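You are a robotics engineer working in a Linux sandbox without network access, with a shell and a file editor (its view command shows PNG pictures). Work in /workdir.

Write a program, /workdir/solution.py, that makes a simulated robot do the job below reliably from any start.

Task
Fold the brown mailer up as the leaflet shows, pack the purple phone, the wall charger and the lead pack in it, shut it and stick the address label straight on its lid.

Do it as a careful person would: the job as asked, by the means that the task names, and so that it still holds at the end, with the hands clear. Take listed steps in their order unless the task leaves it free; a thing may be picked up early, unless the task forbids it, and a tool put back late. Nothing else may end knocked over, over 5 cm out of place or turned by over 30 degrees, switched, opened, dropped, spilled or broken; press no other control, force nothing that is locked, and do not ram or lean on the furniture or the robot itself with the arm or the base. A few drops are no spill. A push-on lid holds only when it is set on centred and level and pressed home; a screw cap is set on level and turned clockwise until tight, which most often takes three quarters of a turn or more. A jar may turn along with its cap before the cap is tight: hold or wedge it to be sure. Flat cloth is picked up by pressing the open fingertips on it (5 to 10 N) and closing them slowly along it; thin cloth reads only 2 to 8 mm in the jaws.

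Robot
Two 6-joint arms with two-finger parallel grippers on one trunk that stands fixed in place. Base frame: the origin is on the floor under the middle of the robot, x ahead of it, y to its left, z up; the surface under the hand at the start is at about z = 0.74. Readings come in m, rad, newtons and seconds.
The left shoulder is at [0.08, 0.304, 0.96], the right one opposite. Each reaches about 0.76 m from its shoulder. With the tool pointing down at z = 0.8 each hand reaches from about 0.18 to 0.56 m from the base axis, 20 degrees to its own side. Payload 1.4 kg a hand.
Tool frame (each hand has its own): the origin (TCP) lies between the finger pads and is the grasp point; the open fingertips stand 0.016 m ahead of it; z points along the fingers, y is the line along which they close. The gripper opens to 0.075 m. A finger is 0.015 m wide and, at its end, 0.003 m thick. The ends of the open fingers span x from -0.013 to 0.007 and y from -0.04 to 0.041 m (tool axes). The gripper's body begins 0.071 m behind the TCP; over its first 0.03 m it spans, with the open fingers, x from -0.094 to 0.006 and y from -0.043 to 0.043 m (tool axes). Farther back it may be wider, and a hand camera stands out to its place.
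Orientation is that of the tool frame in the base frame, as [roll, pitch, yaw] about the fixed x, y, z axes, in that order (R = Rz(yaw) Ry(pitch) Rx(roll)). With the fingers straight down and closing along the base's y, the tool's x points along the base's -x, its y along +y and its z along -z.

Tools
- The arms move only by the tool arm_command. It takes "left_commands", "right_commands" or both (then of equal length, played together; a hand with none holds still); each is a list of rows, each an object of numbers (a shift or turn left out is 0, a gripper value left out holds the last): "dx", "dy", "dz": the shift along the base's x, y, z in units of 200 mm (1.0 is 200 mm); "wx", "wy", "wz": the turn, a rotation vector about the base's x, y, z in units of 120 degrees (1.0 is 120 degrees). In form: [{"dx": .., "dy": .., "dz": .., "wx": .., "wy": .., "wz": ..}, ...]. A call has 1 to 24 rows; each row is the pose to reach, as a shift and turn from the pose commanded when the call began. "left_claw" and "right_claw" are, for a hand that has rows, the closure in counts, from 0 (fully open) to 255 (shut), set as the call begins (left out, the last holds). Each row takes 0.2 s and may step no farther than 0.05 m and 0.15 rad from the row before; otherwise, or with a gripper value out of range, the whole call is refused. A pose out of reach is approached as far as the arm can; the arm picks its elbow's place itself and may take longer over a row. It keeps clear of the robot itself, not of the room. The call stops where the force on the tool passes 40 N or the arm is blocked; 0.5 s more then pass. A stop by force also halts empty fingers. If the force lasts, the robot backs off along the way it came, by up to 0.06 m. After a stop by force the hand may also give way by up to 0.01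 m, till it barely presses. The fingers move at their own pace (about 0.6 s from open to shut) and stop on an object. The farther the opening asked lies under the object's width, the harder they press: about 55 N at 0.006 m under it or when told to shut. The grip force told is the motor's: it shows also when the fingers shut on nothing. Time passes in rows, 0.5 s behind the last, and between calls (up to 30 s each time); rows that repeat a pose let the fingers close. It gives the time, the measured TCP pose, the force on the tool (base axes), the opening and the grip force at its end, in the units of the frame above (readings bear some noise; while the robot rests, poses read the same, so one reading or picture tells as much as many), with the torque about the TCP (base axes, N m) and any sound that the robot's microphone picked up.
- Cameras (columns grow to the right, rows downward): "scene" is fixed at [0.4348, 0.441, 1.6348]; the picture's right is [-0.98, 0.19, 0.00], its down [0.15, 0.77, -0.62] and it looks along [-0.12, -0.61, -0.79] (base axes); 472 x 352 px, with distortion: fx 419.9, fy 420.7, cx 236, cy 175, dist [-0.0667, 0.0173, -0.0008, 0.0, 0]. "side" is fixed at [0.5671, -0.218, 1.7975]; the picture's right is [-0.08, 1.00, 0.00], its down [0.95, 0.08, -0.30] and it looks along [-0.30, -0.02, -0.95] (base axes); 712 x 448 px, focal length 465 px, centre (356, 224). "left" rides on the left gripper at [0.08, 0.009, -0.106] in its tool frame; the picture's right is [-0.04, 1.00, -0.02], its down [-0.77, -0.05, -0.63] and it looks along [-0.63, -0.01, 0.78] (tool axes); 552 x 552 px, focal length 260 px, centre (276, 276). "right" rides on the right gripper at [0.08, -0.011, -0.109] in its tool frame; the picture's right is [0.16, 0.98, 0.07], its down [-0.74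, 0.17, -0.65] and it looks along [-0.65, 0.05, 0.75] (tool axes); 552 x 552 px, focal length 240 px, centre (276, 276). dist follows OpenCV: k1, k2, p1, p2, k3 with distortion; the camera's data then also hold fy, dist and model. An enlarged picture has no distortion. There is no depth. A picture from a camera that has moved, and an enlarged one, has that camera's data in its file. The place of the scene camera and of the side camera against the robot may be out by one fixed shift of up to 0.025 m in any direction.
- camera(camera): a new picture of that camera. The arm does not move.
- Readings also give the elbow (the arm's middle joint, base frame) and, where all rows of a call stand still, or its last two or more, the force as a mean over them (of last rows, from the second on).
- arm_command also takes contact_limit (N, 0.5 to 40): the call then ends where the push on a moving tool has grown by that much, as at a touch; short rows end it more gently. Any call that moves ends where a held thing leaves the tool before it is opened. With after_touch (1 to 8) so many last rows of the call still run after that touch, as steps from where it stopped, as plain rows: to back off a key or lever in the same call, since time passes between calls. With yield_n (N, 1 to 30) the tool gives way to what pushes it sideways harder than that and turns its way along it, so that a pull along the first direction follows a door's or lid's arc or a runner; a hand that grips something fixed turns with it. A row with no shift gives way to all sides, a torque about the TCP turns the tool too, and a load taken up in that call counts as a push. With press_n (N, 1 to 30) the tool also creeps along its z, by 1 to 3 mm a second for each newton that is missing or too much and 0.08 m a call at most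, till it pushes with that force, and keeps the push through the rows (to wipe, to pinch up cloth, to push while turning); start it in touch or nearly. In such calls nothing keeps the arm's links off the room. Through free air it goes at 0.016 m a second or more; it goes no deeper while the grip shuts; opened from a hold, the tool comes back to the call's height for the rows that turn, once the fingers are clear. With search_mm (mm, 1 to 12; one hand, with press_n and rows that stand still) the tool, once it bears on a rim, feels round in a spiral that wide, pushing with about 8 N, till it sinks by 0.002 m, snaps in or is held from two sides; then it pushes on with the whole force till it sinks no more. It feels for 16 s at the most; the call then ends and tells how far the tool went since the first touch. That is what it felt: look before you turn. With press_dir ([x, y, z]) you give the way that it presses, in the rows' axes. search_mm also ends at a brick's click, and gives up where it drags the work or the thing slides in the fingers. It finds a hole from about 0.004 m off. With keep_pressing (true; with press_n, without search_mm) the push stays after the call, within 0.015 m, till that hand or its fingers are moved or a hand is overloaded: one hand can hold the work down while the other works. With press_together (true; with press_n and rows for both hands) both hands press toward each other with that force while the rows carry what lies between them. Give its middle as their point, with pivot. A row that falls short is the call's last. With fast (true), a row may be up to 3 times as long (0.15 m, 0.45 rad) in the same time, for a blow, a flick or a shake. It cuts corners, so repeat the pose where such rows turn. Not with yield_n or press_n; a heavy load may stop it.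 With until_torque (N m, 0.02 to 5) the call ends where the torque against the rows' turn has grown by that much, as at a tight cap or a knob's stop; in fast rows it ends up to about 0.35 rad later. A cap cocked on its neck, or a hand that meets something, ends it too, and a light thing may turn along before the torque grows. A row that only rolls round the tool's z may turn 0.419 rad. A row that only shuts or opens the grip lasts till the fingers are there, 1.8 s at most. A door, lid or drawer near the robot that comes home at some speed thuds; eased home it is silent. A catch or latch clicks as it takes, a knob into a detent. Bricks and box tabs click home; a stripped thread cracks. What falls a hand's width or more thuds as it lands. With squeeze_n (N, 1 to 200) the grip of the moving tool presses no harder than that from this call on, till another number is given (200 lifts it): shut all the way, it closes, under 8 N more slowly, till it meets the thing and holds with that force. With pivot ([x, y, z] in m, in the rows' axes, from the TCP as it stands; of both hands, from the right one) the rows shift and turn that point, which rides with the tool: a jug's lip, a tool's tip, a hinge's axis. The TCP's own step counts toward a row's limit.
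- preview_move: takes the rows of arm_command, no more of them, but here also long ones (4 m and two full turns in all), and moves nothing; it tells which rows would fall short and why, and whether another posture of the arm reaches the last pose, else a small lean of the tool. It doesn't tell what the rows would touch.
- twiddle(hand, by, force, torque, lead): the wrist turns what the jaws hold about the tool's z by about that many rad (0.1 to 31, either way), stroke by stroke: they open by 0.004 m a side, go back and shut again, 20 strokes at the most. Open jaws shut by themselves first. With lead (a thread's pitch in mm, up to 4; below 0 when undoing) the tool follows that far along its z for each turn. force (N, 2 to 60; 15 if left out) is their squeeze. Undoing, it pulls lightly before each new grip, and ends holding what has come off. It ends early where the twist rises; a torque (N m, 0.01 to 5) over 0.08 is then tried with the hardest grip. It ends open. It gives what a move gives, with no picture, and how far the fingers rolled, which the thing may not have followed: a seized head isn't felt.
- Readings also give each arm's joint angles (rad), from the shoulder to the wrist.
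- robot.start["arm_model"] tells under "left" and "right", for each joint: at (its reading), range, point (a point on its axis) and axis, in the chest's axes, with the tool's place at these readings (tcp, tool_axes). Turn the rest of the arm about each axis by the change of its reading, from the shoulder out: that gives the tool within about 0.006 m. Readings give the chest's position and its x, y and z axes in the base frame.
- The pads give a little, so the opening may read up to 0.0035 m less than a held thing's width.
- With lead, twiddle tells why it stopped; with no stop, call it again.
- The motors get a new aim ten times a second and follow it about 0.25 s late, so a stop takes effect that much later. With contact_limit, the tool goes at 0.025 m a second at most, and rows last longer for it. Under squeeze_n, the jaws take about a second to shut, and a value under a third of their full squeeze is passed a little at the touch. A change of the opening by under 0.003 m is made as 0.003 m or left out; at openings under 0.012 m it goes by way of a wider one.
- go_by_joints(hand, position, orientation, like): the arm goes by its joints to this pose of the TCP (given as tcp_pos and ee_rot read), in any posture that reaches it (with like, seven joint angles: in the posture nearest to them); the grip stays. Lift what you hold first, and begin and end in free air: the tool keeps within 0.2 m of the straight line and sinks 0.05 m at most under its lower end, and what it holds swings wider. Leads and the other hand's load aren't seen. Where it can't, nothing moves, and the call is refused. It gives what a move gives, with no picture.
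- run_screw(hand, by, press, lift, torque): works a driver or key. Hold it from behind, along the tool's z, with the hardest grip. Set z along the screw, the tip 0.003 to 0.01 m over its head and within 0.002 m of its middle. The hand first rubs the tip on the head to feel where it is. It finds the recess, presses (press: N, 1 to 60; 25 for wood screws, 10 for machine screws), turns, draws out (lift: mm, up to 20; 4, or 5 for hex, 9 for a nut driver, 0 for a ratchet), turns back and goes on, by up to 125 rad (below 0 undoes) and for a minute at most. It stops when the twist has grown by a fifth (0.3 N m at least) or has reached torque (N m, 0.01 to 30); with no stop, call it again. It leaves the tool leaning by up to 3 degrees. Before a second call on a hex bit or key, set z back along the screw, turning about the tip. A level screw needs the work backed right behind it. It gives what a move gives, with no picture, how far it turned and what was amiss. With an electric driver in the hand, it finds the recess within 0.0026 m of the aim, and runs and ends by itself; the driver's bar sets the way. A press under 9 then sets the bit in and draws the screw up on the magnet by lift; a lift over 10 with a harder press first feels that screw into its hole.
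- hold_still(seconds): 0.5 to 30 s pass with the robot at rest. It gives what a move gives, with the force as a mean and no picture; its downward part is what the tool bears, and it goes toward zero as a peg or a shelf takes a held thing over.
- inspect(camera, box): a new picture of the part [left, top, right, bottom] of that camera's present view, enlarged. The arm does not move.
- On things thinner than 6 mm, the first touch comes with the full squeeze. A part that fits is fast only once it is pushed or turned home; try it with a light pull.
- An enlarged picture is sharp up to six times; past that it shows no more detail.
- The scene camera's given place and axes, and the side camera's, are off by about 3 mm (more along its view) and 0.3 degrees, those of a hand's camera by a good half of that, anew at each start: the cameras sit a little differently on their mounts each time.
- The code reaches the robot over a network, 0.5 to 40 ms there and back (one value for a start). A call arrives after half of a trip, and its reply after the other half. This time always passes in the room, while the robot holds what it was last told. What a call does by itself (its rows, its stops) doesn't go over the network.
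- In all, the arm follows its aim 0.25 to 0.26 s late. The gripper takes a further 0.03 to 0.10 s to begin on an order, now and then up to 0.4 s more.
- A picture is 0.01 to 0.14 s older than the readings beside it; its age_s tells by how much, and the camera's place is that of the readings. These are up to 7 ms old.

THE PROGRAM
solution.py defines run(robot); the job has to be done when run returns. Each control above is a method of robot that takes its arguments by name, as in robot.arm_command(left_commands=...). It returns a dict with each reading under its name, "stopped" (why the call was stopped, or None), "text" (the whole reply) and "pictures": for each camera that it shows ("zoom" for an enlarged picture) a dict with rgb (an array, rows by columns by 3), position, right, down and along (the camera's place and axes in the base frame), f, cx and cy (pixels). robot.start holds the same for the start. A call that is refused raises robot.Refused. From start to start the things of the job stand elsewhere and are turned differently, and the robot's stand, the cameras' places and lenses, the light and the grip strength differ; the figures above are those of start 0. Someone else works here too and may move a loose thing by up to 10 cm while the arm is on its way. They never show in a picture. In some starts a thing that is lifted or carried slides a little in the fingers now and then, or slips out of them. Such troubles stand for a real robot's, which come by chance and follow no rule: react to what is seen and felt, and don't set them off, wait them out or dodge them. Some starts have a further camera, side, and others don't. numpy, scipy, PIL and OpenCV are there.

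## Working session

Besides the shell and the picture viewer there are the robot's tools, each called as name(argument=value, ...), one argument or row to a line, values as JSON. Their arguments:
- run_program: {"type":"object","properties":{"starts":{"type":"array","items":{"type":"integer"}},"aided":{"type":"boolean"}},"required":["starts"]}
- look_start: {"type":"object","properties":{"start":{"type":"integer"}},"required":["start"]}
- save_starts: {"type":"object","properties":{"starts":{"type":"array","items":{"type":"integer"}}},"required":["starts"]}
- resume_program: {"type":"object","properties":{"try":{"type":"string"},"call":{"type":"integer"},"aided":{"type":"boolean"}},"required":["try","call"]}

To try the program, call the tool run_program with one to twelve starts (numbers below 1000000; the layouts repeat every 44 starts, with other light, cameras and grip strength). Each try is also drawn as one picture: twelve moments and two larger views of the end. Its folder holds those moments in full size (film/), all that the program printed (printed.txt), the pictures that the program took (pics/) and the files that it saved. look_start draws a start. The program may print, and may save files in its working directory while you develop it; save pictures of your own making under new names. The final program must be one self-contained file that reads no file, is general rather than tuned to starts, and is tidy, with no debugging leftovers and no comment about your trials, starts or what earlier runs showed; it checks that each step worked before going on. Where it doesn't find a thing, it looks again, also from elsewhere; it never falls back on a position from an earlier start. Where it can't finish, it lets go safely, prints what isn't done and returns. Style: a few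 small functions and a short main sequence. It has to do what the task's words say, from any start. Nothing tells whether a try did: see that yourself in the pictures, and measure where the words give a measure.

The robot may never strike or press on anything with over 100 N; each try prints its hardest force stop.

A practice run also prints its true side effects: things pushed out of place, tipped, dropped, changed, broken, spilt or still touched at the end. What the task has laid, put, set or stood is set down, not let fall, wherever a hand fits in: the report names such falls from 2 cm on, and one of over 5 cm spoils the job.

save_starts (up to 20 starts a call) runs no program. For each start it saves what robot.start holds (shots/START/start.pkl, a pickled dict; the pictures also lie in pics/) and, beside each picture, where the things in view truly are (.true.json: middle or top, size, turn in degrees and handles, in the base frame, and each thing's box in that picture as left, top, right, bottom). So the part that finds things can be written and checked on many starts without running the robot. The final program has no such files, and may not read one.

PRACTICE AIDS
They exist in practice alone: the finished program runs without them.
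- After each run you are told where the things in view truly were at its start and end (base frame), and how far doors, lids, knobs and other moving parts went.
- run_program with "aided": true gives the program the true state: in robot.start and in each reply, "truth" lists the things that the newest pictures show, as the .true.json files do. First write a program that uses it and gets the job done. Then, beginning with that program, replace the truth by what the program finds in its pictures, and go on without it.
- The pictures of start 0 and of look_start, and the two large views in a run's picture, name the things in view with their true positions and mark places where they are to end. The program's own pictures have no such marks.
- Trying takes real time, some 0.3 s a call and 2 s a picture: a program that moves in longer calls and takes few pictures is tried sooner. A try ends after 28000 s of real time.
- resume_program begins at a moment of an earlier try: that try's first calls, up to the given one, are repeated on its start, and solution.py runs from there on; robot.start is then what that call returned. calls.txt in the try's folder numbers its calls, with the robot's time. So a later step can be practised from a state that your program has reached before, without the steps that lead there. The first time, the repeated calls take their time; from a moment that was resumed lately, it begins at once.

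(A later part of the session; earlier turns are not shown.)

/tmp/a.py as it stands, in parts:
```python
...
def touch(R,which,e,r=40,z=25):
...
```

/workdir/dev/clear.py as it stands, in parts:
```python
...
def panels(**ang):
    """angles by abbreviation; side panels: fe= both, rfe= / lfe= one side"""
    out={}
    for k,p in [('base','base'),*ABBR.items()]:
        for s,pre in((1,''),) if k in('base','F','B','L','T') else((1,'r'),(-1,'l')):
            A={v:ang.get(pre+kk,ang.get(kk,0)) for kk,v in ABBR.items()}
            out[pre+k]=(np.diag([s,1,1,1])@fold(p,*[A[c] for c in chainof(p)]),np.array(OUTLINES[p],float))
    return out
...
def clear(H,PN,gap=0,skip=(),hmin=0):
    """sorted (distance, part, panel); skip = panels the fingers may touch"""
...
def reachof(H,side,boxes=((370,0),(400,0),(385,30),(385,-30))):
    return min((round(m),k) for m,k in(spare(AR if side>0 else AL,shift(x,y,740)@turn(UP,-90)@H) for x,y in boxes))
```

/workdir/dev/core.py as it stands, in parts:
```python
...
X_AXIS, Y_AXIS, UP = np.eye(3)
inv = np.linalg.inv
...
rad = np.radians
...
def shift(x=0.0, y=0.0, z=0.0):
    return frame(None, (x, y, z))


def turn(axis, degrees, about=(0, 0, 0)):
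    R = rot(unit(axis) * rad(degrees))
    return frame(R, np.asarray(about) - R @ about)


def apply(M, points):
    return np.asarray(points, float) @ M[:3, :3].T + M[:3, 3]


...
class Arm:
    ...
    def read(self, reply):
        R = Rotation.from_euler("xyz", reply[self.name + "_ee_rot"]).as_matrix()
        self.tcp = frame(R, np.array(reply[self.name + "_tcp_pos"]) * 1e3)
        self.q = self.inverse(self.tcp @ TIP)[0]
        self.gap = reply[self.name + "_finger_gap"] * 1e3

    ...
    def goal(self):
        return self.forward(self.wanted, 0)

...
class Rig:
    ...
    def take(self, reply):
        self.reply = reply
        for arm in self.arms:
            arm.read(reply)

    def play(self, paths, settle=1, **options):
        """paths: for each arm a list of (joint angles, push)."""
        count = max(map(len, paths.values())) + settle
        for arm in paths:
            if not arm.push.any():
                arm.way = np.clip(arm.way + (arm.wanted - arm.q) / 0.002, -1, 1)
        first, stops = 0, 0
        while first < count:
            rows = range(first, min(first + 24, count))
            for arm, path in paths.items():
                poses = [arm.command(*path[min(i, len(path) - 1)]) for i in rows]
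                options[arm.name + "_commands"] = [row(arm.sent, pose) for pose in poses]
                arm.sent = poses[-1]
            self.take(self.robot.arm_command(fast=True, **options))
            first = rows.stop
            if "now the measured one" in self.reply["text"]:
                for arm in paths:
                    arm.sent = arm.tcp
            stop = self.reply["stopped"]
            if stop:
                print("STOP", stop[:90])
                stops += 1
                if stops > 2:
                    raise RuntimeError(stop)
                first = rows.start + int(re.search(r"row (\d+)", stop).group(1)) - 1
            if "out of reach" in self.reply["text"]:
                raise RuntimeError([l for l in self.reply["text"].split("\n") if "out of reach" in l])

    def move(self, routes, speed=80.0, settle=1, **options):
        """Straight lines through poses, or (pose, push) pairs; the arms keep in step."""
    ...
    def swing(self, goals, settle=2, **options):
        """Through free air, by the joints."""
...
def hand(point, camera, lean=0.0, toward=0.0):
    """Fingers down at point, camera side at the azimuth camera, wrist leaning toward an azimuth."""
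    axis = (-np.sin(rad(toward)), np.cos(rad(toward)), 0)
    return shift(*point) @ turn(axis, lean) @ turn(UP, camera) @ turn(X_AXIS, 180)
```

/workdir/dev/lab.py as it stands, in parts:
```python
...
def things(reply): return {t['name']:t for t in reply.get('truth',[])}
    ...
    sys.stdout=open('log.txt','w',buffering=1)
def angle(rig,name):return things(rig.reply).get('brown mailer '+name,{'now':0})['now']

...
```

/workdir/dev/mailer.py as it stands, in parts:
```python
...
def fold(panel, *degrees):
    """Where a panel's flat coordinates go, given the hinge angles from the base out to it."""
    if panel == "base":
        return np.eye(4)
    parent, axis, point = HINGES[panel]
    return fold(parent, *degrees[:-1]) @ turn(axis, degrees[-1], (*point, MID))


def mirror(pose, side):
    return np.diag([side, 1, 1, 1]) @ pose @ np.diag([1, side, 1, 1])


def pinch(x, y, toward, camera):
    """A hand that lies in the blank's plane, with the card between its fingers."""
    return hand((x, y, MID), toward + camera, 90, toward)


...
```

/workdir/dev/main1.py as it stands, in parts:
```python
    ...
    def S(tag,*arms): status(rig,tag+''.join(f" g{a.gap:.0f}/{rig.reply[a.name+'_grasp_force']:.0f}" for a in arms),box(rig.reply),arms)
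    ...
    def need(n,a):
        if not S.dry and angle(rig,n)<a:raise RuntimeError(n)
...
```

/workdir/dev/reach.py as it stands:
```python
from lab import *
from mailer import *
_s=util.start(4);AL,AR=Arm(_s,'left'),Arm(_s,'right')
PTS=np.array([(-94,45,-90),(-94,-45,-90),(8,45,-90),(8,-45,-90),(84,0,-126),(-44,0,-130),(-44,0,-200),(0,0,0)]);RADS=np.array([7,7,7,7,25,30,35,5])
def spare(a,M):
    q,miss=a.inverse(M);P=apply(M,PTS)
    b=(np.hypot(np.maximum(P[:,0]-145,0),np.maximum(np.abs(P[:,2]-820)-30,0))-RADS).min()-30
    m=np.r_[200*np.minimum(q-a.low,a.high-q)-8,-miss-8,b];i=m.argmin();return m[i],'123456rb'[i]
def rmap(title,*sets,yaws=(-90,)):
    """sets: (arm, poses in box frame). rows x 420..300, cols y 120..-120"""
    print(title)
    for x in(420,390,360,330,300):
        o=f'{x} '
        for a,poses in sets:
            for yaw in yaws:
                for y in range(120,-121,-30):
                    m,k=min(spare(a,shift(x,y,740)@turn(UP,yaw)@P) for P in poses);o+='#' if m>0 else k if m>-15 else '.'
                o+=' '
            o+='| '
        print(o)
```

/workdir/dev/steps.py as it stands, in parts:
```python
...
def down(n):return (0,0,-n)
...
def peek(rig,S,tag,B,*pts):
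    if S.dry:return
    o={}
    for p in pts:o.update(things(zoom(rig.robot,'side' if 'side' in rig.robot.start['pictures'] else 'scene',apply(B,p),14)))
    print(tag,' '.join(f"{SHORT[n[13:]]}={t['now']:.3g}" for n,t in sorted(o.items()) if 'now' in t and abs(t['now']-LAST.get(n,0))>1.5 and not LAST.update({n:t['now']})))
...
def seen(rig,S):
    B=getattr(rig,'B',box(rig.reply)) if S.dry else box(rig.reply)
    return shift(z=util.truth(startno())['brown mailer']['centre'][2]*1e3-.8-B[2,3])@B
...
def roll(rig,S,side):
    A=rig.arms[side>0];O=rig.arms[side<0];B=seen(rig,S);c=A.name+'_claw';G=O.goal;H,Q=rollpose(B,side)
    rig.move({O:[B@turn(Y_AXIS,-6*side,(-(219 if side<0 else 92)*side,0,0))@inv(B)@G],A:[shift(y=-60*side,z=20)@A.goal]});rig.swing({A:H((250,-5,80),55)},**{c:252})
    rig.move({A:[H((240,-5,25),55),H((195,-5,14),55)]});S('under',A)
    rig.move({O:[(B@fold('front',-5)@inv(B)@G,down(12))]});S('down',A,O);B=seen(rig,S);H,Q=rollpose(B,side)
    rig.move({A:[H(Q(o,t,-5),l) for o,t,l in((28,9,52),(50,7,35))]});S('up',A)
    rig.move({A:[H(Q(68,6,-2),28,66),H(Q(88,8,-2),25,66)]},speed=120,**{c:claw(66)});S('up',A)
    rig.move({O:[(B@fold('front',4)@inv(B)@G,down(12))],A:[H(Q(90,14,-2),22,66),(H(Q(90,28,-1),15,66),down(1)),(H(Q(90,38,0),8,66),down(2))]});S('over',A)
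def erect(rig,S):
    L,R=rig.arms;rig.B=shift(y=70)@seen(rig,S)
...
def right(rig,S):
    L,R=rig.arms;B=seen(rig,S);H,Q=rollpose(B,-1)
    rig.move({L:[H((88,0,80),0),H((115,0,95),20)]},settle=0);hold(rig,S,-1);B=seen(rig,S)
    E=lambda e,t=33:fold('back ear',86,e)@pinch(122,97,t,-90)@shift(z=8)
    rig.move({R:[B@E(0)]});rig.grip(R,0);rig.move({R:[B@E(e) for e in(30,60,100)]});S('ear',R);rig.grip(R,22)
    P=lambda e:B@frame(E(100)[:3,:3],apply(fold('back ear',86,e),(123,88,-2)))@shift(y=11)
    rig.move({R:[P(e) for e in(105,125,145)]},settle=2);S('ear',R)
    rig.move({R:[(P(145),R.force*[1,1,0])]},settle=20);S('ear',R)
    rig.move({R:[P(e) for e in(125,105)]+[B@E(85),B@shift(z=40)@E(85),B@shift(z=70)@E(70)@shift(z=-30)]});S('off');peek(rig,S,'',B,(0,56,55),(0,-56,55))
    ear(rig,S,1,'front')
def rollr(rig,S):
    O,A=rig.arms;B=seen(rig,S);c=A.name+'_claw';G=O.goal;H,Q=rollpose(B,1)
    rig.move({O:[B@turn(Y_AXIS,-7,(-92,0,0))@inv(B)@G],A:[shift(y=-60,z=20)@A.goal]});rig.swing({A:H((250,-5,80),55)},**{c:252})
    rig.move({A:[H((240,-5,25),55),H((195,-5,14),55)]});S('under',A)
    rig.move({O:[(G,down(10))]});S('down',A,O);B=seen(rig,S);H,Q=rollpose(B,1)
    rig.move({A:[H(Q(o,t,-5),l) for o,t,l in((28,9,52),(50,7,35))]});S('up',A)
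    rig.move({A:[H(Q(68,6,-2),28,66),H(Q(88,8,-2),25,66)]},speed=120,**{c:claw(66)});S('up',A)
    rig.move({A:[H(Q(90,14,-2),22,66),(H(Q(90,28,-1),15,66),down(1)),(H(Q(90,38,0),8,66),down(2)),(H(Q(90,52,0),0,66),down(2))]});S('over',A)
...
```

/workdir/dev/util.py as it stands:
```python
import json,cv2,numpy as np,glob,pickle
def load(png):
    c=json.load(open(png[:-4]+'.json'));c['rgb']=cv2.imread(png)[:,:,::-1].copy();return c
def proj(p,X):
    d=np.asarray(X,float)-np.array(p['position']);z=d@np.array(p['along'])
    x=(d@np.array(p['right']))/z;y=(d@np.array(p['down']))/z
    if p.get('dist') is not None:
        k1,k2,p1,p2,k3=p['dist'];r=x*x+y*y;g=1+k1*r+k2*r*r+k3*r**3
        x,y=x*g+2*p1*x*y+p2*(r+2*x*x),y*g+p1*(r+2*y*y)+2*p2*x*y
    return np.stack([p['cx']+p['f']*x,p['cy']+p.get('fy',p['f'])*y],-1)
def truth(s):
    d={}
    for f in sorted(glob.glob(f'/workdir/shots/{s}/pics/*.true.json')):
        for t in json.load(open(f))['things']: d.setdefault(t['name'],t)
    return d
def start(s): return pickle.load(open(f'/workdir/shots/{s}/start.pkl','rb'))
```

```bash
cd /workdir && ./last
```

```text
## /workdir/runs/054_start4
resumed 053_start4 94 0.15
#99 hold g2/58: [388, 47, 744] -93 t1 F=87.5 lfe=89.5 li=91 lo=89.5 lt=88.4 |l [-58.2 -60.3 42. ] f[-0.4 -0.3 -10.1]
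#102 ear g2/58: [386, 46, 744] -94 B=83.6 rbe=103 rfe=-4.5 rw=90.3 |r [78.8 39.8 55.2] f[-0.4 4. -10.1]
#104 ear g23/0: [388, 48, 744] -92 B=86.2 F=85.9 L=8.1 rbe=134 rw=121 |r [55.2 35.8 48.8] f[-1.3 5.7 -10.1]
#105 ear g23/0: [389, 48, 744] -92 t1 B=84 L=-4.3 rbe=75.2 rw=158 |r [32.1 57.4 69.5] f[-1. 7.1 -9.9]
#106 off: [388, 48, 744] -92 t1 B=85.6 L=4 rbe=57.5 rw=76
 
#111 pinch g1/58: [389, 48, 744] -92 t1 rfe=10.2 |r [112.9 -55.7 54.7] f[-0.1 2.4 6.6]
#113 ear g1/58: [390, 49, 743] -92 rfe=139 rw=87.9 |r [66.6 -40.2 58. ] f[-1.1 1.6 -7.2]
#116 off: [389, 49, 745] -92 t2 lw=-14.5 rfe=79.3
#119 under g0/45: [393, 50, 763] -93 t7 ri=4.4 ro=7.4 rt=4.7 |r [187.4 -2.7 11.8] f[-0.1 -2.3 -1.2]
#120 down g0/44 g2/59: [388, 51, 744] -92 t1 ri=14.2 rt=17.9 |r [188.9 -0.3 30.1] f[-0.5 -2.4 -1.2] |l [-58.4 -57.4 42.4] f[1.6 0.2 -10.3]
#121 up g0/45: [388, 51, 744] -92 t1 ri=-0.5 |r [146.1 -3.2 103.7] f[4.2 -6.2 3.8]
#122 up g66/0: [388, 51, 744] -92 t1 ro=0 |r [104.1 -6.3 109.3] f[-3.1 1.4 -6.2]
#123 over g66/0: [388, 51, 744] -92 t1 |r [76.3 -14.4 66.2] f[-0.9 5.2 -14. ]
#124 shut g50/0: [388, 50, 744] -92 t1 |r [64.9 -5.1 57.1] f[-1.1 4.7 -13.9]
#125 shut g32/0: [388, 50, 744] -92 t1 rfe=75.7 |r [74.1 -4.6 44.8] f[-0.6 5.6 -13.9]
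#126 shut g20/0: [388, 50, 744] -92 t1 rfe=67.4 |r [80.9 -1. 35.4] f[0.1 5. -12.5]
#127 shut g13/0: [388, 50, 743] -92 rfe=57.1 rw=85.6 |r [86.8 1.2 30.1] f[-0.3 6.3 -15.6]
#128 shut g11/0: [388, 50, 743] -92 rfe=52.2 |r [88.2 2.4 26. ] f[-0.5 6.5 -18.9]
#129 shut g11/0: [389, 50, 743] -92 rfe=18.7 rw=78.6 |r [94. -4.4 18.2] f[-1.8 10.9 -30.2]
#132 open g30/0: [389, 50, 743] -92 rfe=37.2 rw=83.7 |r [89.5 -6.1 33.4] f[-0.7 6.1 -11. ]
 L=8.2 rfe=43.4
ERR right wall top
```

```bash
cd /workdir && python3 - <<'E'
s=open('dev/core.py').read()
s=s.replace("""                for arm in paths:
                    arm.sent = arm.tcp
""","""                for arm in self.arms:
                    arm.sent = arm.tcp
                    paths.setdefault(arm, [(arm.wanted, arm.push)])
""")
open('dev/core.py','w').write(s)
import pickle
a=[v for v in pickle.load(open('runs/052_start4/state.pkl','rb')).values() if v[0]==86][0]
d=pickle.load(open('runs/053_start4/state.pkl','rb'))
for v in d.values():v[1][1]['sent']=a[1][1]['tcp'];v[1][1]['push']=v[1][1]['push']*0
pickle.dump(d,open('runs/053_start4/state.pkl','wb'))
E
```

```text
(no output)
```

resume_program(
  try="053_start4",
  call=94,
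  aided=true,
)

```text
start 4: the program ran to its end; ended at 251 s after 42 calls; force stops 0; side effects: mailer front is still touched; mailer right dust is still touched; picture: runs/055_start4/film.png
truly, at the start (base frame, m): brown mailer middle [0.408, -0.012, 0.743], turned -110.0 degrees; purple phone middle [0.622, 0.203, 0.75], turned -127.0 degrees; brown mailer inside top [0.412, -0.013, 0.744], turned -110.0 degrees; wall charger middle [0.33, 0.228, 0.75], turned -94.0 degrees; lead pack middle [0.555, 0.292, 0.75], turned -172.0 degrees; address label middle [0.488, -0.35, 0.817], turned -110.0 degrees; blue phone plug middle [0.396, -0.473, 0.746], turned -95.0 degrees; blue usb plug middle [0.391, -0.528, 0.747], turned -95.0 degrees; blue lead middle [0.286, -0.491, 0.744]; black banana plug middle [0.388, -0.586, 0.748], turned -95.0 degrees; black lead middle [0.275, -0.604, 0.744]; black banana plug middle [0.383, -0.642, 0.748], turned -95.0 degrees; label feeder middle [0.526, -0.364, 0.78], turned -110.0 degrees; red banana plug middle [0.378, -0.701, 0.748], turned -95.0 degrees; brown mailer right inner wall middle [0.344, -0.189, 0.743], turned to 0.0 degrees (shut 90.0, open 0.0); brown mailer right wall top middle [0.355, -0.158, 0.743], turned to 0.0 degrees (shut 90.0, open 0.0)
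truly, at the end (base frame, m): brown mailer middle [0.392, 0.044, 0.743], turned -92.0 degrees; purple phone middle [0.622, 0.203, 0.75], turned -127.0 degrees; brown mailer inside top [0.396, 0.044, 0.744], turned -92.0 degrees; wall charger middle [0.331, 0.231, 0.75], turned -91.0 degrees; lead pack middle [0.555, 0.292, 0.75], turned -172.0 degrees; address label middle [0.488, -0.35, 0.817], turned -110.0 degrees; brown mailer left front ear middle [0.361, 0.133, 0.774], turned to 89.5 degrees (shut 90.0, open 0.0); brown mailer right lid wing middle [0.423, -0.029, 0.859], turned to 117.6 degrees (shut 90.0, open 0.0); brown mailer left wall top middle [0.395, 0.132, 0.805], turned to 88.5 degrees (shut 90.0, open 0.0); brown mailer left inner wall middle [0.395, 0.13, 0.775], turned to 90.8 degrees (shut 90.0, open 0.0); brown mailer left outer wall middle [0.395, 0.135, 0.774], turned to 89.5 degrees (shut 90.0, open 0.0); brown mailer front wall middle [0.333, 0.046, 0.774], turned to 85.3 degrees (shut 90.0, open 0.0); brown mailer right front ear middle [0.354, -0.05, 0.774], turned to 75.0 degrees (shut 90.0, open 0.0); brown mailer right back ear middle [0.422, -0.041, 0.774], turned to 101.3 degrees (shut 90.0, open 0.0); brown mailer left back ear middle [0.428, 0.131, 0.774], turned to 89.5 degrees (shut 90.0, open 0.0); brown mailer right inner wall middle [0.388, -0.075, 0.745], turned to 33.8 degrees (shut 90.0, open 0.0)
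truly, parts that move: brown mailer right inner wall turns from 90 (shut) to 0 (open) degrees: 0 at the start, -0.8 to 43.5 on the way, 33.8 at the end; brown mailer right wall top turns from 90 (shut) to 0 (open) degrees: 0 at the start, -0.6 to 158.3 on the way, 146.8 at the end; brown mailer left front ear turns from 90 (shut) to 0 (open) degrees: 89.5 at the start, 89.5 to 89.5 on the way, 89.5 at the end; brown mailer left outer wall turns from 90 (shut) to 0 (open) degrees: 89.6 at the start, 89.4 to 89.6 on the way, 89.5 at the end; brown mailer left inner wall turns from 90 (shut) to 0 (open) degrees: 99.6 at the start, 90.8 to 99.6 on the way, 90.8 at the end; brown mailer right back ear turns from 90 (shut) to 0 (open) degrees: -0.4 at the start, -0.4 to 146.1 on the way, 101.3 at the end; brown mailer left wall top turns from 90 (shut) to 0 (open) degrees: 79.7 at the start, 79.7 to 88.5 on the way, 88.5 at the end; brown mailer right outer wall turns from 90 (shut) to 0 (open) degrees: 0.5 at the start, -8.8 to 4.7 on the way, -0 at the end
```

```bash
cd /workdir && ./last
```

```text
## /workdir/runs/055_start4
resumed 053_start4 94 0.15
#99 hold g2/58: [387, 47, 744] -93 t1 F=87.4 lfe=89.5 li=91 lo=89.5 lt=88.4 rw=-1.7 |l [-58.5 -59.9 41.9] f[-0.2 -0.1 -10.3]
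#102 ear g1/58: [386, 47, 744] -93 rbe=99 rfe=-4.5 rw=91.5 |r [82.6 35.3 39.2] f[0.1 0.1 -0.7]
#104 ear g22/1: [388, 48, 743] -92 B=83.8 L=6.4 rbe=128 rw=114 |r [57.7 34.9 38.6] f[-1.1 1.3 -2.1]
#105 ear g22/1: [388, 48, 743] -92 L=4.2 rbe=146 rw=125 |r [48.6 40.3 40.2] f[-0.6 -0.1 0.7]
#106 off: [388, 48, 743] -92 L=10.5 rbe=79.2 rw=66.3
 
#111 pinch g1/58: [388, 48, 743] -92 rfe=10.4 |r [116.1 -53.3 40.7] f[-0.6 0. -0.7]
  ! the right forearm leant on something, up to 6 N
#113 ear g8/58: [408, 67, 773] -79 t19 F=91.3 rfe=88.7 rw=115 |r [76.4 -29.4 42.6] f[0.7 -0.9 -8.8]
#116 off: [389, 47, 763] -93 t11 lw=-14.5 rfe=43.9 rw=71.3
#119 under g0/44: [390, 42, 779] -94 t17 |r [186.4 -2. -19.6] f[3.6 -1.6 2.5]
#120 down g0/44 g1/58: [389, 42, 763] -93 t11 ri=2.4 ro=2.1 rt=2.6 |r [187.3 -2.9 -3.5] f[3.4 -1.9 2.5] |l [-64.7 -58.1 26.7] f[1.3 0.2 -10.1]
#121 up g0/44: [390, 41, 760] -93 t10 F=87.7 ri=10.6 ro=4.7 rt=64.6 |r [154.5 -3.1 71.4] f[-0. -0.2 -0.3]
#122 up g66/0: [390, 41, 759] -93 t9 ri=7.3 rt=83.1 |r [113.3 -5. 78.4] f[0.5 -1. 1.1]
#123 over g66/0: [392, 43, 755] -91 t7 rfe=67.1 ri=9.3 ro=-0.7 rt=123 |r [88.3 -9.5 48. ] f[-1. 0.6 -5.3]
#124 shut g50/1: [392, 43, 753] -91 t6 F=86.1 rbe=85.4 rfe=85.5 rt=145 |r [72. -1. 39.6] f[-0.5 0.7 -3.4]
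#125 shut g32/0: [392, 43, 753] -92 t6 rbe=90.1 rfe=90.1 ro=-8.8 rt=158 |r [77.4 -0.4 25.3] f[0.5 1.4 -2.6]
#126 shut g20/0: [393, 43, 753] -92 t6 rbe=99.4 rfe=99.3 ri=20.6 ro=-6.9 rt=156 |r [80.9 -0.3 15.9] f[0.9 1.9 -2.7]
#127 shut g13/0: [392, 43, 747] -92 t3 |r [83.5 0.6 11. ] f[1. 1.9 -3.3]
#128 shut g12/4: [392, 44, 743] -92 ri=34.9 ro=-0 rt=143 |r [85.3 0.9 6.7] f[0.8 2.4 -7.1]
#129 shut g11/2: [392, 44, 743] -92 rfe=95.9 ri=43.5 rt=138 |r [87.1 0.8 3.4] f[0.1 4.2 -15.2]
#132 open g30/0: [392, 44, 743] -92 rbe=102 rfe=76.7 ri=33.8 rt=147 |r [86.6 2. 5. ] f[0.1 -0.5 0.6]
 rfe=75 rw=118
ERR right wall top
```

```bash
cd /workdir && sed -i '/^for which/,$d' /tmp/a.py && cat >> /tmp/a.py <<'E'
for e in(0,60,110,148):
    res=[]
    for cam in(-175,-160,-140,-120):
      for lean in(15,25,35,45):
        for to in(0,-25,-50,-75,-100):
          M,k,PN=touch(hand((0,0,0),cam,lean,to),'rbe',e,42,30);c=clear(M,PN,0,('rbe',),8)[0]
          res.append((c,cam,lean,to,round(k),reachof(M,1,((385,50),(385,0)))[0]))
    print(e);[print(r) for r in sorted(res)[::-1][:6]]
E
./py /tmp/a.py
```

```text
0
((30, 'f', 'table'), -140, 35, 0, 11, 103)
((29, 'f', 'table'), -120, 45, 0, 9, 97)
((27, 'rail', 'rw'), -160, 35, -25, 17, 93)
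((26, 'rail', 'rw'), -140, 45, -25, 14, 156)
((25, 'rail', 'table'), -175, 45, -50, 23, 25)
((21, 'rail', 'rw'), -120, 35, 0, 10, 93)
60
((31, 'f', 'ro'), -160, 35, -50, 6, 65)
((30, 'rail', 'rfe'), -140, 45, -50, 6, 86)
((29, 'rail', 'rw'), -120, 45, -50, 7, 73)
((29, 'f', 'ro'), -175, 35, -50, 7, 12)
((28, 'f', 'ro'), -140, 45, -25, 5, 115)
((27, 'rail', 'rw'), -175, 25, -75, 9, 3)
110
((25, 'rail', 'rw'), -175, 25, -50, 4, -8)
((24, 'rail', 'F'), -175, 25, -75, 4, -18)
((24, 'rail', 'F'), -175, 25, -100, 4, -30)
((20, 'rail', 'rw'), -175, 35, -25, 3, 1)
((18, 'rail', 'ri'), -160, 45, -25, 3, 49)
((17, 'rail', 'rw'), -160, 25, -75, 4, 37)
148
((17, 'rail', 'rw'), -175, 35, -50, 2, -14)
((16, 'rail', 'rw'), -175, 25, -100, 3, -34)
((13, 'rail', 'rw'), -175, 25, -75, 2, -22)
((13, 'rail', 'F'), -160, 35, -100, 2, 18)
((13, 'rail', 'F'), -175, 35, -75, 2, -21)
((11, 'rail', 'L'), -120, 45, -100, 2, 79)
```

```bash
cd /workdir && python3 - <<'E'
s=open('dev/steps.py').read()
i=s.index("    E=lambda e,t=33:");j=s.index("def rollr(")
s=s[:i]+'''    rig.move({R:[R.goal@shift(z=-50)]},settle=0);sweep(rig,S,1,1);sweep(rig,S,1,-1)
def sweep(rig,S,side,end):
    A=rig.arms[side>0];B=seen(rig,S);c=A.name+'_claw'
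    def P(e,k,lean,to,r=42,z=28):
        return B@mirror(hand((88.4+r*np.cos(rad(e))+k*np.sin(rad(e)),end*(58-r*np.sin(rad(e))+k*np.cos(rad(e))),z),-158,lean,to),side)
    W=((0,22,35,-25),(30,11,35,-35),(60,6,35,-50),(85,5,33,-60),(110,4,30,-70),(130,3,32,-78),(152,2,33,-85)) if end>0 else [(e,k,20,0) for e,k in((0,20),(30,8),(60,6),(85,5),(110,4),(130,4),(154,3))]
    rig.swing({A:P(*W[0],80,45)},**{c:252});rig.move({A:[P(*w) for w in W]},settle=2);S('ear',A)
    for _ in range(2):rig.move({A:[(A.goal,A.force*[1,1,0])]},settle=10);S('ear',A)
    rig.move({A:[P(*w) for w in W[-2:2:-1]]+[P(*W[2]),P(*W[2],50,85)]});S('off');peek(rig,S,'',B,(60,56*end,55))
'''+s[j:]
s=s.replace("""rig.move({O:[B@turn(Y_AXIS,-7,(-92,0,0))@inv(B)@G],A:[shift(y=-60,z=20)@A.goal]});""","""S.need('right front ear',72);rig.move({O:[B@turn(Y_AXIS,-7,(-92,0,0))@inv(B)@G],A:[shift(y=-60,z=20)@A.goal]});""")
s=s.replace("""down(2))]});S('over',A)
def finr""","""down(2))]});S('over',A);S.need('right outer wall',75)
def finr""")
open('dev/steps.py','w').write(s)
s=open('dev/lab.py').read()
s=s.replace("things(rig.reply).get('brown mailer '+name,{'now':0})['now']","LAST.get('brown mailer '+name,0)")
open('dev/lab.py','w').write(s)
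E
./steps right,rollr,finr 053_start4:94
```

```text
start 4 t 245.4
```

resume_program(
  try="053_start4",
  call=94,
  aided=true,
)

```text
start 4: the program ran to its end; ended at 233 s after 25 calls; force stops 0; side effects: mailer front is still touched; mailer right inner is still touched; picture: runs/056_start4/film.png
truly, at the start (base frame, m): brown mailer middle [0.408, -0.012, 0.743], turned -110.0 degrees; purple phone middle [0.622, 0.203, 0.75], turned -127.0 degrees; brown mailer inside top [0.412, -0.013, 0.744], turned -110.0 degrees; wall charger middle [0.33, 0.228, 0.75], turned -94.0 degrees; lead pack middle [0.555, 0.292, 0.75], turned -172.0 degrees; address label middle [0.488, -0.35, 0.817], turned -110.0 degrees; blue phone plug middle [0.396, -0.473, 0.746], turned -95.0 degrees; blue usb plug middle [0.391, -0.528, 0.747], turned -95.0 degrees; blue lead middle [0.286, -0.491, 0.744]; black banana plug middle [0.388, -0.586, 0.748], turned -95.0 degrees; black lead middle [0.275, -0.604, 0.744]; black banana plug middle [0.383, -0.642, 0.748], turned -95.0 degrees; label feeder middle [0.526, -0.364, 0.78], turned -110.0 degrees; red banana plug middle [0.378, -0.701, 0.748], turned -95.0 degrees; brown mailer right inner wall middle [0.344, -0.189, 0.743], turned to 0.0 degrees (shut 90.0, open 0.0); brown mailer right wall top middle [0.355, -0.158, 0.743], turned to 0.0 degrees (shut 90.0, open 0.0)
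truly, at the end (base frame, m): brown mailer middle [0.396, 0.062, 0.744], turned -89.0 degrees; purple phone middle [0.622, 0.203, 0.75], turned -127.0 degrees; wall charger middle [0.331, 0.231, 0.75], turned -91.0 degrees; lead pack middle [0.555, 0.292, 0.75], turned -172.0 degrees; address label middle [0.488, -0.35, 0.817], turned -110.0 degrees; brown mailer right front ear middle [0.365, -0.026, 0.774], turned to 93.7 degrees (shut 90.0, open 0.0); brown mailer left front ear middle [0.361, 0.15, 0.774], turned to 89.5 degrees (shut 90.0, open 0.0); brown mailer right inner wall middle [0.398, -0.066, 0.798], turned to 42.2 degrees (shut 90.0, open 0.0); brown mailer left wall top middle [0.393, 0.151, 0.806], turned to 88.5 degrees (shut 90.0, open 0.0); brown mailer left inner wall middle [0.394, 0.148, 0.775], turned to 90.8 degrees (shut 90.0, open 0.0); brown mailer left outer wall middle [0.394, 0.153, 0.775], turned to 89.5 degrees (shut 90.0, open 0.0); brown mailer right outer wall middle [0.399, -0.057, 0.757], turned to 25.0 degrees (shut 90.0, open 0.0); brown mailer right wall top middle [0.399, -0.085, 0.772], turned to 62.2 degrees (shut 90.0, open 0.0); brown mailer right back ear middle [0.431, -0.027, 0.775], turned to 86.3 degrees (shut 90.0, open 0.0); brown mailer front wall middle [0.339, 0.061, 0.774], turned to 87.9 degrees (shut 90.0, open 0.0); brown mailer right lid wing middle [0.448, -0.038, 0.864], turned to 38.5 degrees (shut 90.0, open 0.0)
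truly, parts that move: brown mailer right inner wall turns from 90 (shut) to 0 (open) degrees: 0 at the start, 0 to 42.2 on the way, 42.2 at the end; brown mailer right wall top turns from 90 (shut) to 0 (open) degrees: 0 at the start, 0 to 62.2 on the way, 62.2 at the end; brown mailer left front ear turns from 90 (shut) to 0 (open) degrees: 89.5 at the start, 89.5 to 89.5 on the way, 89.5 at the end; brown mailer left outer wall turns from 90 (shut) to 0 (open) degrees: 89.6 at the start, 89.4 to 89.6 on the way, 89.5 at the end; brown mailer left inner wall turns from 90 (shut) to 0 (open) degrees: 99.6 at the start, 90.8 to 99.6 on the way, 90.8 at the end; brown mailer right back ear turns from 90 (shut) to 0 (open) degrees: -0.4 at the start, -2.4 to 149.7 on the way, 86.3 at the end; brown mailer left wall top turns from 90 (shut) to 0 (open) degrees: 79.7 at the start, 79.7 to 88.5 on the way, 88.5 at the end; brown mailer right outer wall turns from 90 (shut) to 0 (open) degrees: 0.5 at the start, 0.3 to 51.2 on the way, 25 at the end
```

```bash
cd /workdir && ./last
```

```text
## /workdir/runs/056_start4
resumed 053_start4 94 0.15
#99 hold g2/58: [387, 47, 744] -93 t1 F=87.4 lfe=89.5 li=91 lo=89.5 lt=88.4 rw=-1.7 |l [-58.5 -59.9 41.9] f[-0.2 -0.1 -10.3]
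#102 ear g0/45: [387, 47, 744] -93 t1 B=89.6 L=7.9 rbe=149 rw=-5.3 |r [52.6 32.8 25.5] f[0.5 0.4 0.5]
#103 ear g0/44: [387, 47, 744] -93 t1 |r [54.1 34. 25.7] f[0.5 0.1 0.7]
#104 ear g0/45: [387, 47, 744] -93 t1 rbe=148 |r [55.7 32.9 24.9] f[0. 0.4 0. ]
#105 off: [387, 47, 744] -93 t1 rbe=86.4 rfe=-4.5 rw=-1.3
 
#108 ear g0/44: [387, 47, 744] -93 t1 rfe=161 |r [51.7 -38.5 26.5] f[1. 0.1 1.7]
#109 ear g0/45: [387, 47, 744] -93 t1 rfe=158 |r [53.8 -36.3 26.2] f[-0. -0.3 -1.3]
#110 ear g0/44: [387, 47, 744] -93 t1 rfe=162 |r [52.3 -38.5 25.7] f[1.1 -0.2 1.7]
#111 off: [387, 47, 744] -93 t1 rfe=93.7
 
#115 under g0/44: [392, 48, 762] -93 t7 lw=-14.5 ro=2 |r [194.8 -10.6 -3.9] f[1.5 -0.5 1.3]
#116 down g0/44 g2/58: [388, 51, 744] -92 t1 ri=6.1 ro=12.3 rt=6.6 |r [197.4 -8.2 14.7] f[1.6 -1.1 1.2] |l [-57.9 -57.6 42.3] f[1.8 0.5 -10.8]
#117 up g0/45: [388, 50, 744] -92 t1 ro=50.5 |r [155.5 -1.6 87.2] f[-1.9 1.6 -2.9]
#118 up g65/0: [394, 58, 743] -89 ri=18.1 rt=14.9 |r [172.2 -9.5 84.4] f[-10.1 2.8 -6.7]
#119 over g66/0: [396, 62, 744] -89 t1 ri=42.2 ro=25 rt=62.2 |r [95.7 -18.6 55.8] f[-0.8 1.2 -4.1]
ERR right outer wall
```

```bash
cd /workdir
cat >> dev/steps.py <<'E'
def lidback(rig,S):
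    L,R=rig.arms;B=seen(rig,S);P=lambda l:B@hand(apply(fold('lid',86,l),(55,215,6)),-140,35,-60)
    rig.swing({R:P(30)});rig.move({R:[P(l) for l in(0,-20,-38)]},settle=8);S('lid',R);rig.move({R:[P(10)]});peek(rig,S,'',B,(0,60,55),(0,80,150))
E
sed -i "s/A:\[shift(y=-60,z=20)@A.goal\]});rig.swing/A:[shift(x=-40,y=-100)@A.goal]});rig.swing/; s/S.need('right front ear',72);//" dev/steps.py; ./steps lidback,rollr,finr 056_start4:111
```

```text
start 4 t 254.8
```

resume_program(
  try="056_start4",
  call=111,
  aided=true,
)

```text
start 4: the program ran to its end; ended at 258 s after 26 calls; force stops 0; side effects: mailer front is still touched; mailer left roll is still touched; picture: runs/057_start4/film.png
truly, at the start (base frame, m): brown mailer middle [0.408, -0.012, 0.743], turned -110.0 degrees; purple phone middle [0.622, 0.203, 0.75], turned -127.0 degrees; brown mailer inside top [0.412, -0.013, 0.744], turned -110.0 degrees; wall charger middle [0.33, 0.228, 0.75], turned -94.0 degrees; lead pack middle [0.555, 0.292, 0.75], turned -172.0 degrees; address label middle [0.488, -0.35, 0.817], turned -110.0 degrees; blue phone plug middle [0.396, -0.473, 0.746], turned -95.0 degrees; blue usb plug middle [0.391, -0.528, 0.747], turned -95.0 degrees; blue lead middle [0.286, -0.491, 0.744]; black banana plug middle [0.388, -0.586, 0.748], turned -95.0 degrees; black lead middle [0.275, -0.604, 0.744]; black banana plug middle [0.383, -0.642, 0.748], turned -95.0 degrees; label feeder middle [0.526, -0.364, 0.78], turned -110.0 degrees; red banana plug middle [0.378, -0.701, 0.748], turned -95.0 degrees; brown mailer right inner wall middle [0.344, -0.189, 0.743], turned to 0.0 degrees (shut 90.0, open 0.0); brown mailer right wall top middle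 [0.355, -0.158, 0.743], turned to 0.0 degrees (shut 90.0, open 0.0)
truly, at the end (base frame, m): brown mailer middle [0.388, 0.05, 0.743], turned -92.0 degrees; purple phone middle [0.622, 0.203, 0.75], turned -127.0 degrees; brown mailer inside top [0.392, 0.05, 0.744], turned -92.0 degrees; wall charger middle [0.331, 0.231, 0.75], turned -91.0 degrees; lead pack middle [0.555, 0.292, 0.75], turned -172.0 degrees; address label middle [0.488, -0.35, 0.817], turned -110.0 degrees; brown mailer left front ear middle [0.358, 0.14, 0.774], turned to 89.5 degrees (shut 90.0, open 0.0); brown mailer right wall top middle [0.385, -0.039, 0.805], turned to 87.9 degrees (shut 90.0, open 0.0); brown mailer left wall top middle [0.391, 0.139, 0.805], turned to 88.6 degrees (shut 90.0, open 0.0); brown mailer left inner wall middle [0.391, 0.136, 0.775], turned to 90.7 degrees (shut 90.0, open 0.0); brown mailer left outer wall middle [0.391, 0.141, 0.774], turned to 89.5 degrees (shut 90.0, open 0.0); brown mailer front wall middle [0.331, 0.052, 0.774], turned to 87.1 degrees (shut 90.0, open 0.0); brown mailer right inner wall middle [0.385, -0.036, 0.775], turned to 92.5 degrees (shut 90.0, open 0.0); brown mailer right outer wall middle [0.385, -0.041, 0.774], turned to 89.6 degrees (shut 90.0, open 0.0); brown mailer right front ear middle [0.352, -0.037, 0.774], turned to 89.5 degrees (shut 90.0, open 0.0); brown mailer right lid wing middle [0.46, -0.058, 0.858], turned to -1.3 degrees (shut 90.0, open 0.0)
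truly, parts that move: brown mailer right inner wall turns from 90 (shut) to 0 (open) degrees: 0 at the start, 0 to 103.3 on the way, 92.5 at the end; brown mailer right wall top turns from 90 (shut) to 0 (open) degrees: 0 at the start, 0 to 103.4 on the way, 87.9 at the end; brown mailer left front ear turns from 90 (shut) to 0 (open) degrees: 89.5 at the start, 89.5 to 89.5 on the way, 89.5 at the end; brown mailer left outer wall turns from 90 (shut) to 0 (open) degrees: 89.6 at the start, 89.5 to 89.6 on the way, 89.5 at the end; brown mailer left inner wall turns from 90 (shut) to 0 (open) degrees: 99.6 at the start, 90.7 to 99.6 on the way, 90.7 at the end; brown mailer right back ear turns from 90 (shut) to 0 (open) degrees: -0.4 at the start, -2.4 to 149.7 on the way, 89.5 at the end; brown mailer left wall top turns from 90 (shut) to 0 (open) degrees: 79.7 at the start, 79.7 to 88.6 on the way, 88.6 at the end; brown mailer right outer wall turns from 90 (shut) to 0 (open) degrees: 0.5 at the start, 0.3 to 90.4 on the way, 89.6 at the end
```

```bash
cd /workdir && ./last
```

```text
## /workdir/runs/057_start4
resumed 056_start4 111 0.15
#113 lid g0/45: [387, 47, 744] -93 t1 B=87.9 F=87.4 lfe=89.5 li=90.9 lo=89.5 lt=88.4 L=-38.6 rbe=86.4 |r [51.9 114.6 136.6] f[0.1 0.7 0.2]
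 L=-17.2
#119 under g0/44: [392, 49, 762] -93 t7 rfe=93.7 |r [198. -10.6 -3.2] f[-0.4 0.8 0.1]
#120 down g0/45 g2/58: [388, 51, 744] -92 t1 ri=5.9 ro=11.2 rt=6.3 |r [200.4 -8.1 14.7] f[-0.1 0.1 0.5] |l [-58.6 -58.1 42.6] f[2.3 0.6 -11.4]
#121 up g0/44: [388, 51, 744] -92 t1 ro=50.4 |r [156.1 -3.2 86.1] f[-0.9 0.9 -1.7]
#122 up g66/0: [388, 51, 744] -92 t1 ro=90.2 |r [114.3 -4. 94.9] f[-0.4 0.5 -0.9]
#123 over g66/0: [388, 51, 744] -92 t1 rbe=89.2 ri=12.3 ro=86.2 rt=93.2 |r [75.8 -8.7 54.4] f[0.8 0.6 -2.5]
#124 shut g50/0: [388, 51, 744] -92 rfe=92 ri=38.8 rt=81.3 |r [70.5 -4.7 43.4] f[0.2 1.1 -2.8]
#125 shut g32/0: [388, 51, 743] -92 ro=90.3 rt=103 |r [75.9 -2.7 33.7] f[0.6 1.5 -2.6]
#126 shut g20/4: [388, 51, 743] -92 ri=59 |r [82.6 0. 28.9] f[-0. 3.3 -6.1]
STOP stopped in row 4 (right hand): the held thing left the tool; the commanded pose is now the
#128 shut g13/0: [389, 51, 743] -91 rfe=89.5 ri=103 rt=74.3 |r [89.1 1.2 19. ] f[0. 1.8 -4.8]
#129 shut g12/0: [389, 51, 743] -92 ri=93.7 rt=86.7 |r [90. -1.2 9.9] f[0.2 1.9 -5.8]
  ! heard: click, click
#130 shut g9/0: [388, 50, 743] -92 |r [88.3 -1.5 3.2] f[1. 1.5 -7.6]
#133 open g30/0: [388, 50, 743] -92 |r [90.6 -1.7 12.4] f[-1. 2.8 -3.8]
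 
```

```bash
cd /workdir; ./py <<'E'
from reach import *
for s in range(44):
    T=util.truth(s);m=T['brown mailer'];o=f"{s:2d} M{m['centre'][0]*1e3:.0f},{m['centre'][1]*1e3:.0f},{m['yaw']:.0f}"
    for n in('purple phone','wall charger','lead pack'):
        if n not in T:o+=' | ?';continue
        t=T[n];c=np.array(t['centre'])*1e3;yaw=t['yaw']+(90 if t['size'][1]>t['size'][0] else 0);r=''
        for a in(AL,AR):
            ok=[l for l in(0,10,20,30,40) if max(spare(a,hand(c,cam,l,cam))[0] for cam in(yaw,yaw+180))>8]
            r+=str(ok[0]//10) if ok else '-'
        o+=f" | {c[0]:.0f},{c[1]:.0f} {r}"
    f=T['label feeder'];print(o,f"F{f['centre'][0]*1e3:.0f},{f['centre'][1]*1e3:.0f},{f['yaw']:.0f}")
for n in('purple phone','wall charger','lead pack','address label'):print(n,{tuple(util.truth(s)[n]['size']) for s in range(60) if n in util.truth(s)})
E
```

```text
 0 M249,-142,-99 | 326,41 00 | 565,-19 4- | 619,-162 -4 F201,-519,-114Traceback (most recent call last):
  File "<stdin>", line 11, in <module>
KeyError: 'label feeder'
```

```bash
cd /workdir && ./py <<'E'
from reach import *
for s in range(44):
    T=util.truth(s);m=T['brown mailer'];o=f"{s} M{m['centre'][0]*100:.0f},{m['centre'][1]*100:.0f},{m['yaw']:.0f}"
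    for n in('purple phone','wall charger','lead pack'):
        if n not in T:o+=' ?';continue
        t=T[n];c=np.array(t['centre'])*1e3;yaw=t['yaw']+(90 if t['size'][1]>t['size'][0] else 0)
        ok=[l for l in(0,10,20,30,40) if max(spare(AL,hand(c,cam,l,cam))[0] for cam in(yaw,yaw+180))>8]
        o+=f" {c[0]/10:.0f},{c[1]/10:.0f}"+('' if 0 in ok else 'l' if ok else 'X')
    f=T['address label'];print(o,f"A{f['centre'][0]*100:.0f},{f['centre'][1]*100:.0f},{f['yaw']:.0f}")
for n in('purple phone','wall charger','lead pack','address label'):print(n,{tuple(util.truth(s)[n]['size']) for s in range(60) if n in util.truth(s)})
E
```

```text
0 M25,-14,-99 33,4 56,-2l 62,-16X A16,-50,-114
1 M32,4,-91 38,34 57,23l 50,36 A47,-30,-100
2 M38,-24,95 59,-1X 44,9 62,10X A37,-55,-76
3 M36,-10,-113 29,13 43,11 60,10l A41,-44,-115
4 M41,-1,-110 62,20l 33,23 56,29l A49,-35,-110
5 M25,-2,-93 41,18 44,33 31,30 A50,-30,-116
6 M39,5,-108 29,26 48,19 62,9X A48,-39,-126
7 M38,-9,-91 36,22 71,3X 52,15l A58,-34,-99
8 M35,1,-94 37,29 52,34 56,21l A44,-21,-110
9 M36,2,-107 41,26 67,12X 58,16l A46,-36,-66
10 M32,8,-48 35,42 21,36X 54,36 A38,-25,-74
11 M36,1,-104 56,16l 39,30 56,26l A44,-29,-117
12 M28,-28,-14 33,14 44,12 55,9l A40,-50,-98
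13 M35,3,-102 26,22X 58,22l 51,14 A24,-41,-72
14 M38,-12,-69 44,16 64,-4X 55,13l A48,-48,-77
15 M29,10,-98 37,32 59,21l 48,25 A40,-29,-98
16 M43,-5,-129 49,18 45,30 37,27 A56,-36,-76
17 M37,4,-80 53,24l 37,29 55,32l A62,-24,-120
18 M30,-15,-86 49,9l 36,21 52,22 A52,-44,-47
19 M31,2,-78 24,30 53,36l 35,32 A48,-19,-82
20 M46,-4,-61 45,25 68,22X 56,15X A50,-39,-106
21 M30,0,-57 22,26X 35,24 43,19 A42,-32,-73
22 M38,2,-105 67,20X 44,31 57,19l A60,-27,-59
23 M33,-13,-88 37,16 68,10X 49,15 A46,-46,-122
24 M36,-11,-104 30,22 52,20 52,12l A38,-43,-112
25 M42,7,99 26,31X 27,22 52,29 A40,-26,-104
26 M32,-5,-93 26,25X 58,25l 50,16 A47,-37,-116
27 M25,-9,-90 38,14 53,7l 49,18 A41,-38,-112
28 M40,-9,-102 43,17 63,-6X 58,12l A56,-52,-89
29 M41,-2,-71 64,7l 53,12 46,21 A49,-39,-111
30 M24,10,-80 49,33 25,41X 39,44 A40,-20,-60
31 M27,-4,-93 56,19l 42,21 54,10l A36,-38,-125
32 M40,1,-40 28,27 42,24 54,23l A51,-24,-111
33 M35,-11,-93 28,23X 34,33 44,24 A47,-38,-75
34 M37,3,-79 28,31 41,24 39,35 A45,-22,-114
35 M40,-5,-105 32,17 62,32l 52,23 A60,-32,-115
36 M34,6,-93 34,29 55,18 54,27l A50,-34,-60
37 M42,8,-91 38,26 56,22l 62,12l A57,-34,-122
38 M41,-6,-41 41,23 51,21 54,30 A58,-27,-114
39 M31,7,-135 38,29 52,29 26,37 A34,-26,-101
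40 M37,4,-127 70,4X 58,11l 73,16X A51,-40,-110
41 M42,5,-68 29,29 64,29X 48,31 A56,-23,-75
42 M38,1,-62 37,27 46,24 61,14l A36,-30,-116
43 M36,1,-108 56,20l 40,25 64,9l A42,-37,-122
purple phone {(0.048, 0.112, 0.015)}
wall charger {(0.074, 0.034, 0.016)}
lead pack {(0.07, 0.048, 0.016)}
address label {(0.06, 0.085, 0.0)}
```

```bash
cd /workdir && ./py <<'E'
from clear import *
BX=((385,50),(370,0),(400,80))
for t in(20,40,60,80):
  for cam in(90,-90):
    print(t,cam,[reachof(fold('tuck',87,l,k)@pinch(52,258,t,cam),1,BX) for l,k in((-17,12),(-20,45),(-20,80),(-20,115))],reachof(fold('tuck',87,-17,12)@pinch(52,258,t,cam)@shift(z=-45),1,BX))
print('wings')
for cam,lean,to in((-158,35,-25),(-140,45,-10),(-110,50,0),(-90,50,0),(-90,60,-10),(-140,30,0)):
    o=[]
    for L,w,k in((-17,0,10),(-10,45,5),(0,92,3),(30,92,3),(55,92,3)):
        M=hand(apply(fold('wing',87,L,w),(124,195,-k)),cam,lean,to)
        o.append((clear(M,panels(F=87,B=87,L=L,T=65,w=w,o=90,t=90,i=90,fe=90,be=90),0,(),14)[0],reachof(M,1,((385,0),(385,40),(385,-40)))))
    print(cam,lean,to,str(o).replace("'",''))
E
```

```text
20 90 [(-73, '6'), (-29, '6'), (29, '6'), (-4, '4')] (-33, '6')
20 -90 [(61, '5'), (84, '5'), (108, '3'), (-55, '4')] (55, '5')
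40 90 [(-15, '6'), (-1, '6'), (37, '6'), (-45, '4')] (6, '6')
40 -90 [(-1, 'r'), (106, 'r'), (100, '3'), (-77, '4')] (-9, 'r')
60 90 [(-6, 'r'), (-4, '6'), (29, '6'), (-74, '4')] (-20, 'r')
60 -90 [(-55, 'r'), (61, 'r'), (119, '3'), (-69, '4')] (-68, 'r')
80 90 [(-55, 'r'), (-22, '6'), (5, '6'), (-78, '4')] (-76, 'r')
80 -90 [(-104, 'r'), (7, 'r'), (134, 'r'), (-41, '4')] (-123, 'r')
wings
-158 35 -25 [((0, f, rw), (104, 6)), ((2, f, rw), (95, 6)), ((7, f, rw), (73, 6)), ((6, f, rw), (65, 6)), ((6, f, rw), (61, 6))]
-140 45 -10 [((0, f, rw), (93, r)), ((6, f, rw), (133, r)), ((9, f, rw), (143, 6)), ((9, f, rw), (136, 6)), ((9, f, rw), (114, b))]
-110 50 0 [((4, f, rw), (48, r)), ((8, f, rw), (90, r)), ((10, f, rw), (125, 5)), ((10, f, rw), (125, 5)), ((10, f, rw), (96, b))]
-90 50 0 [((3, f, rw), (45, r)), ((7, f, rw), (86, r)), ((10, f, rw), (121, r)), ((10, f, rw), (111, b)), ((10, f, rw), (83, b))]
-90 60 -10 [((1, f, rw), (92, r)), ((6, f, rw), (93, 5)), ((12, f, rw), (98, 5)), ((12, f, rw), (81, b)), ((12, f, rw), (58, b))]
-140 30 0 [((1, f, rw), (54, r)), ((5, f, rw), (90, r)), ((5, f, rw), (113, r)), ((5, f, rw), (143, 6)), ((5, f, rw), (137, b))]
```

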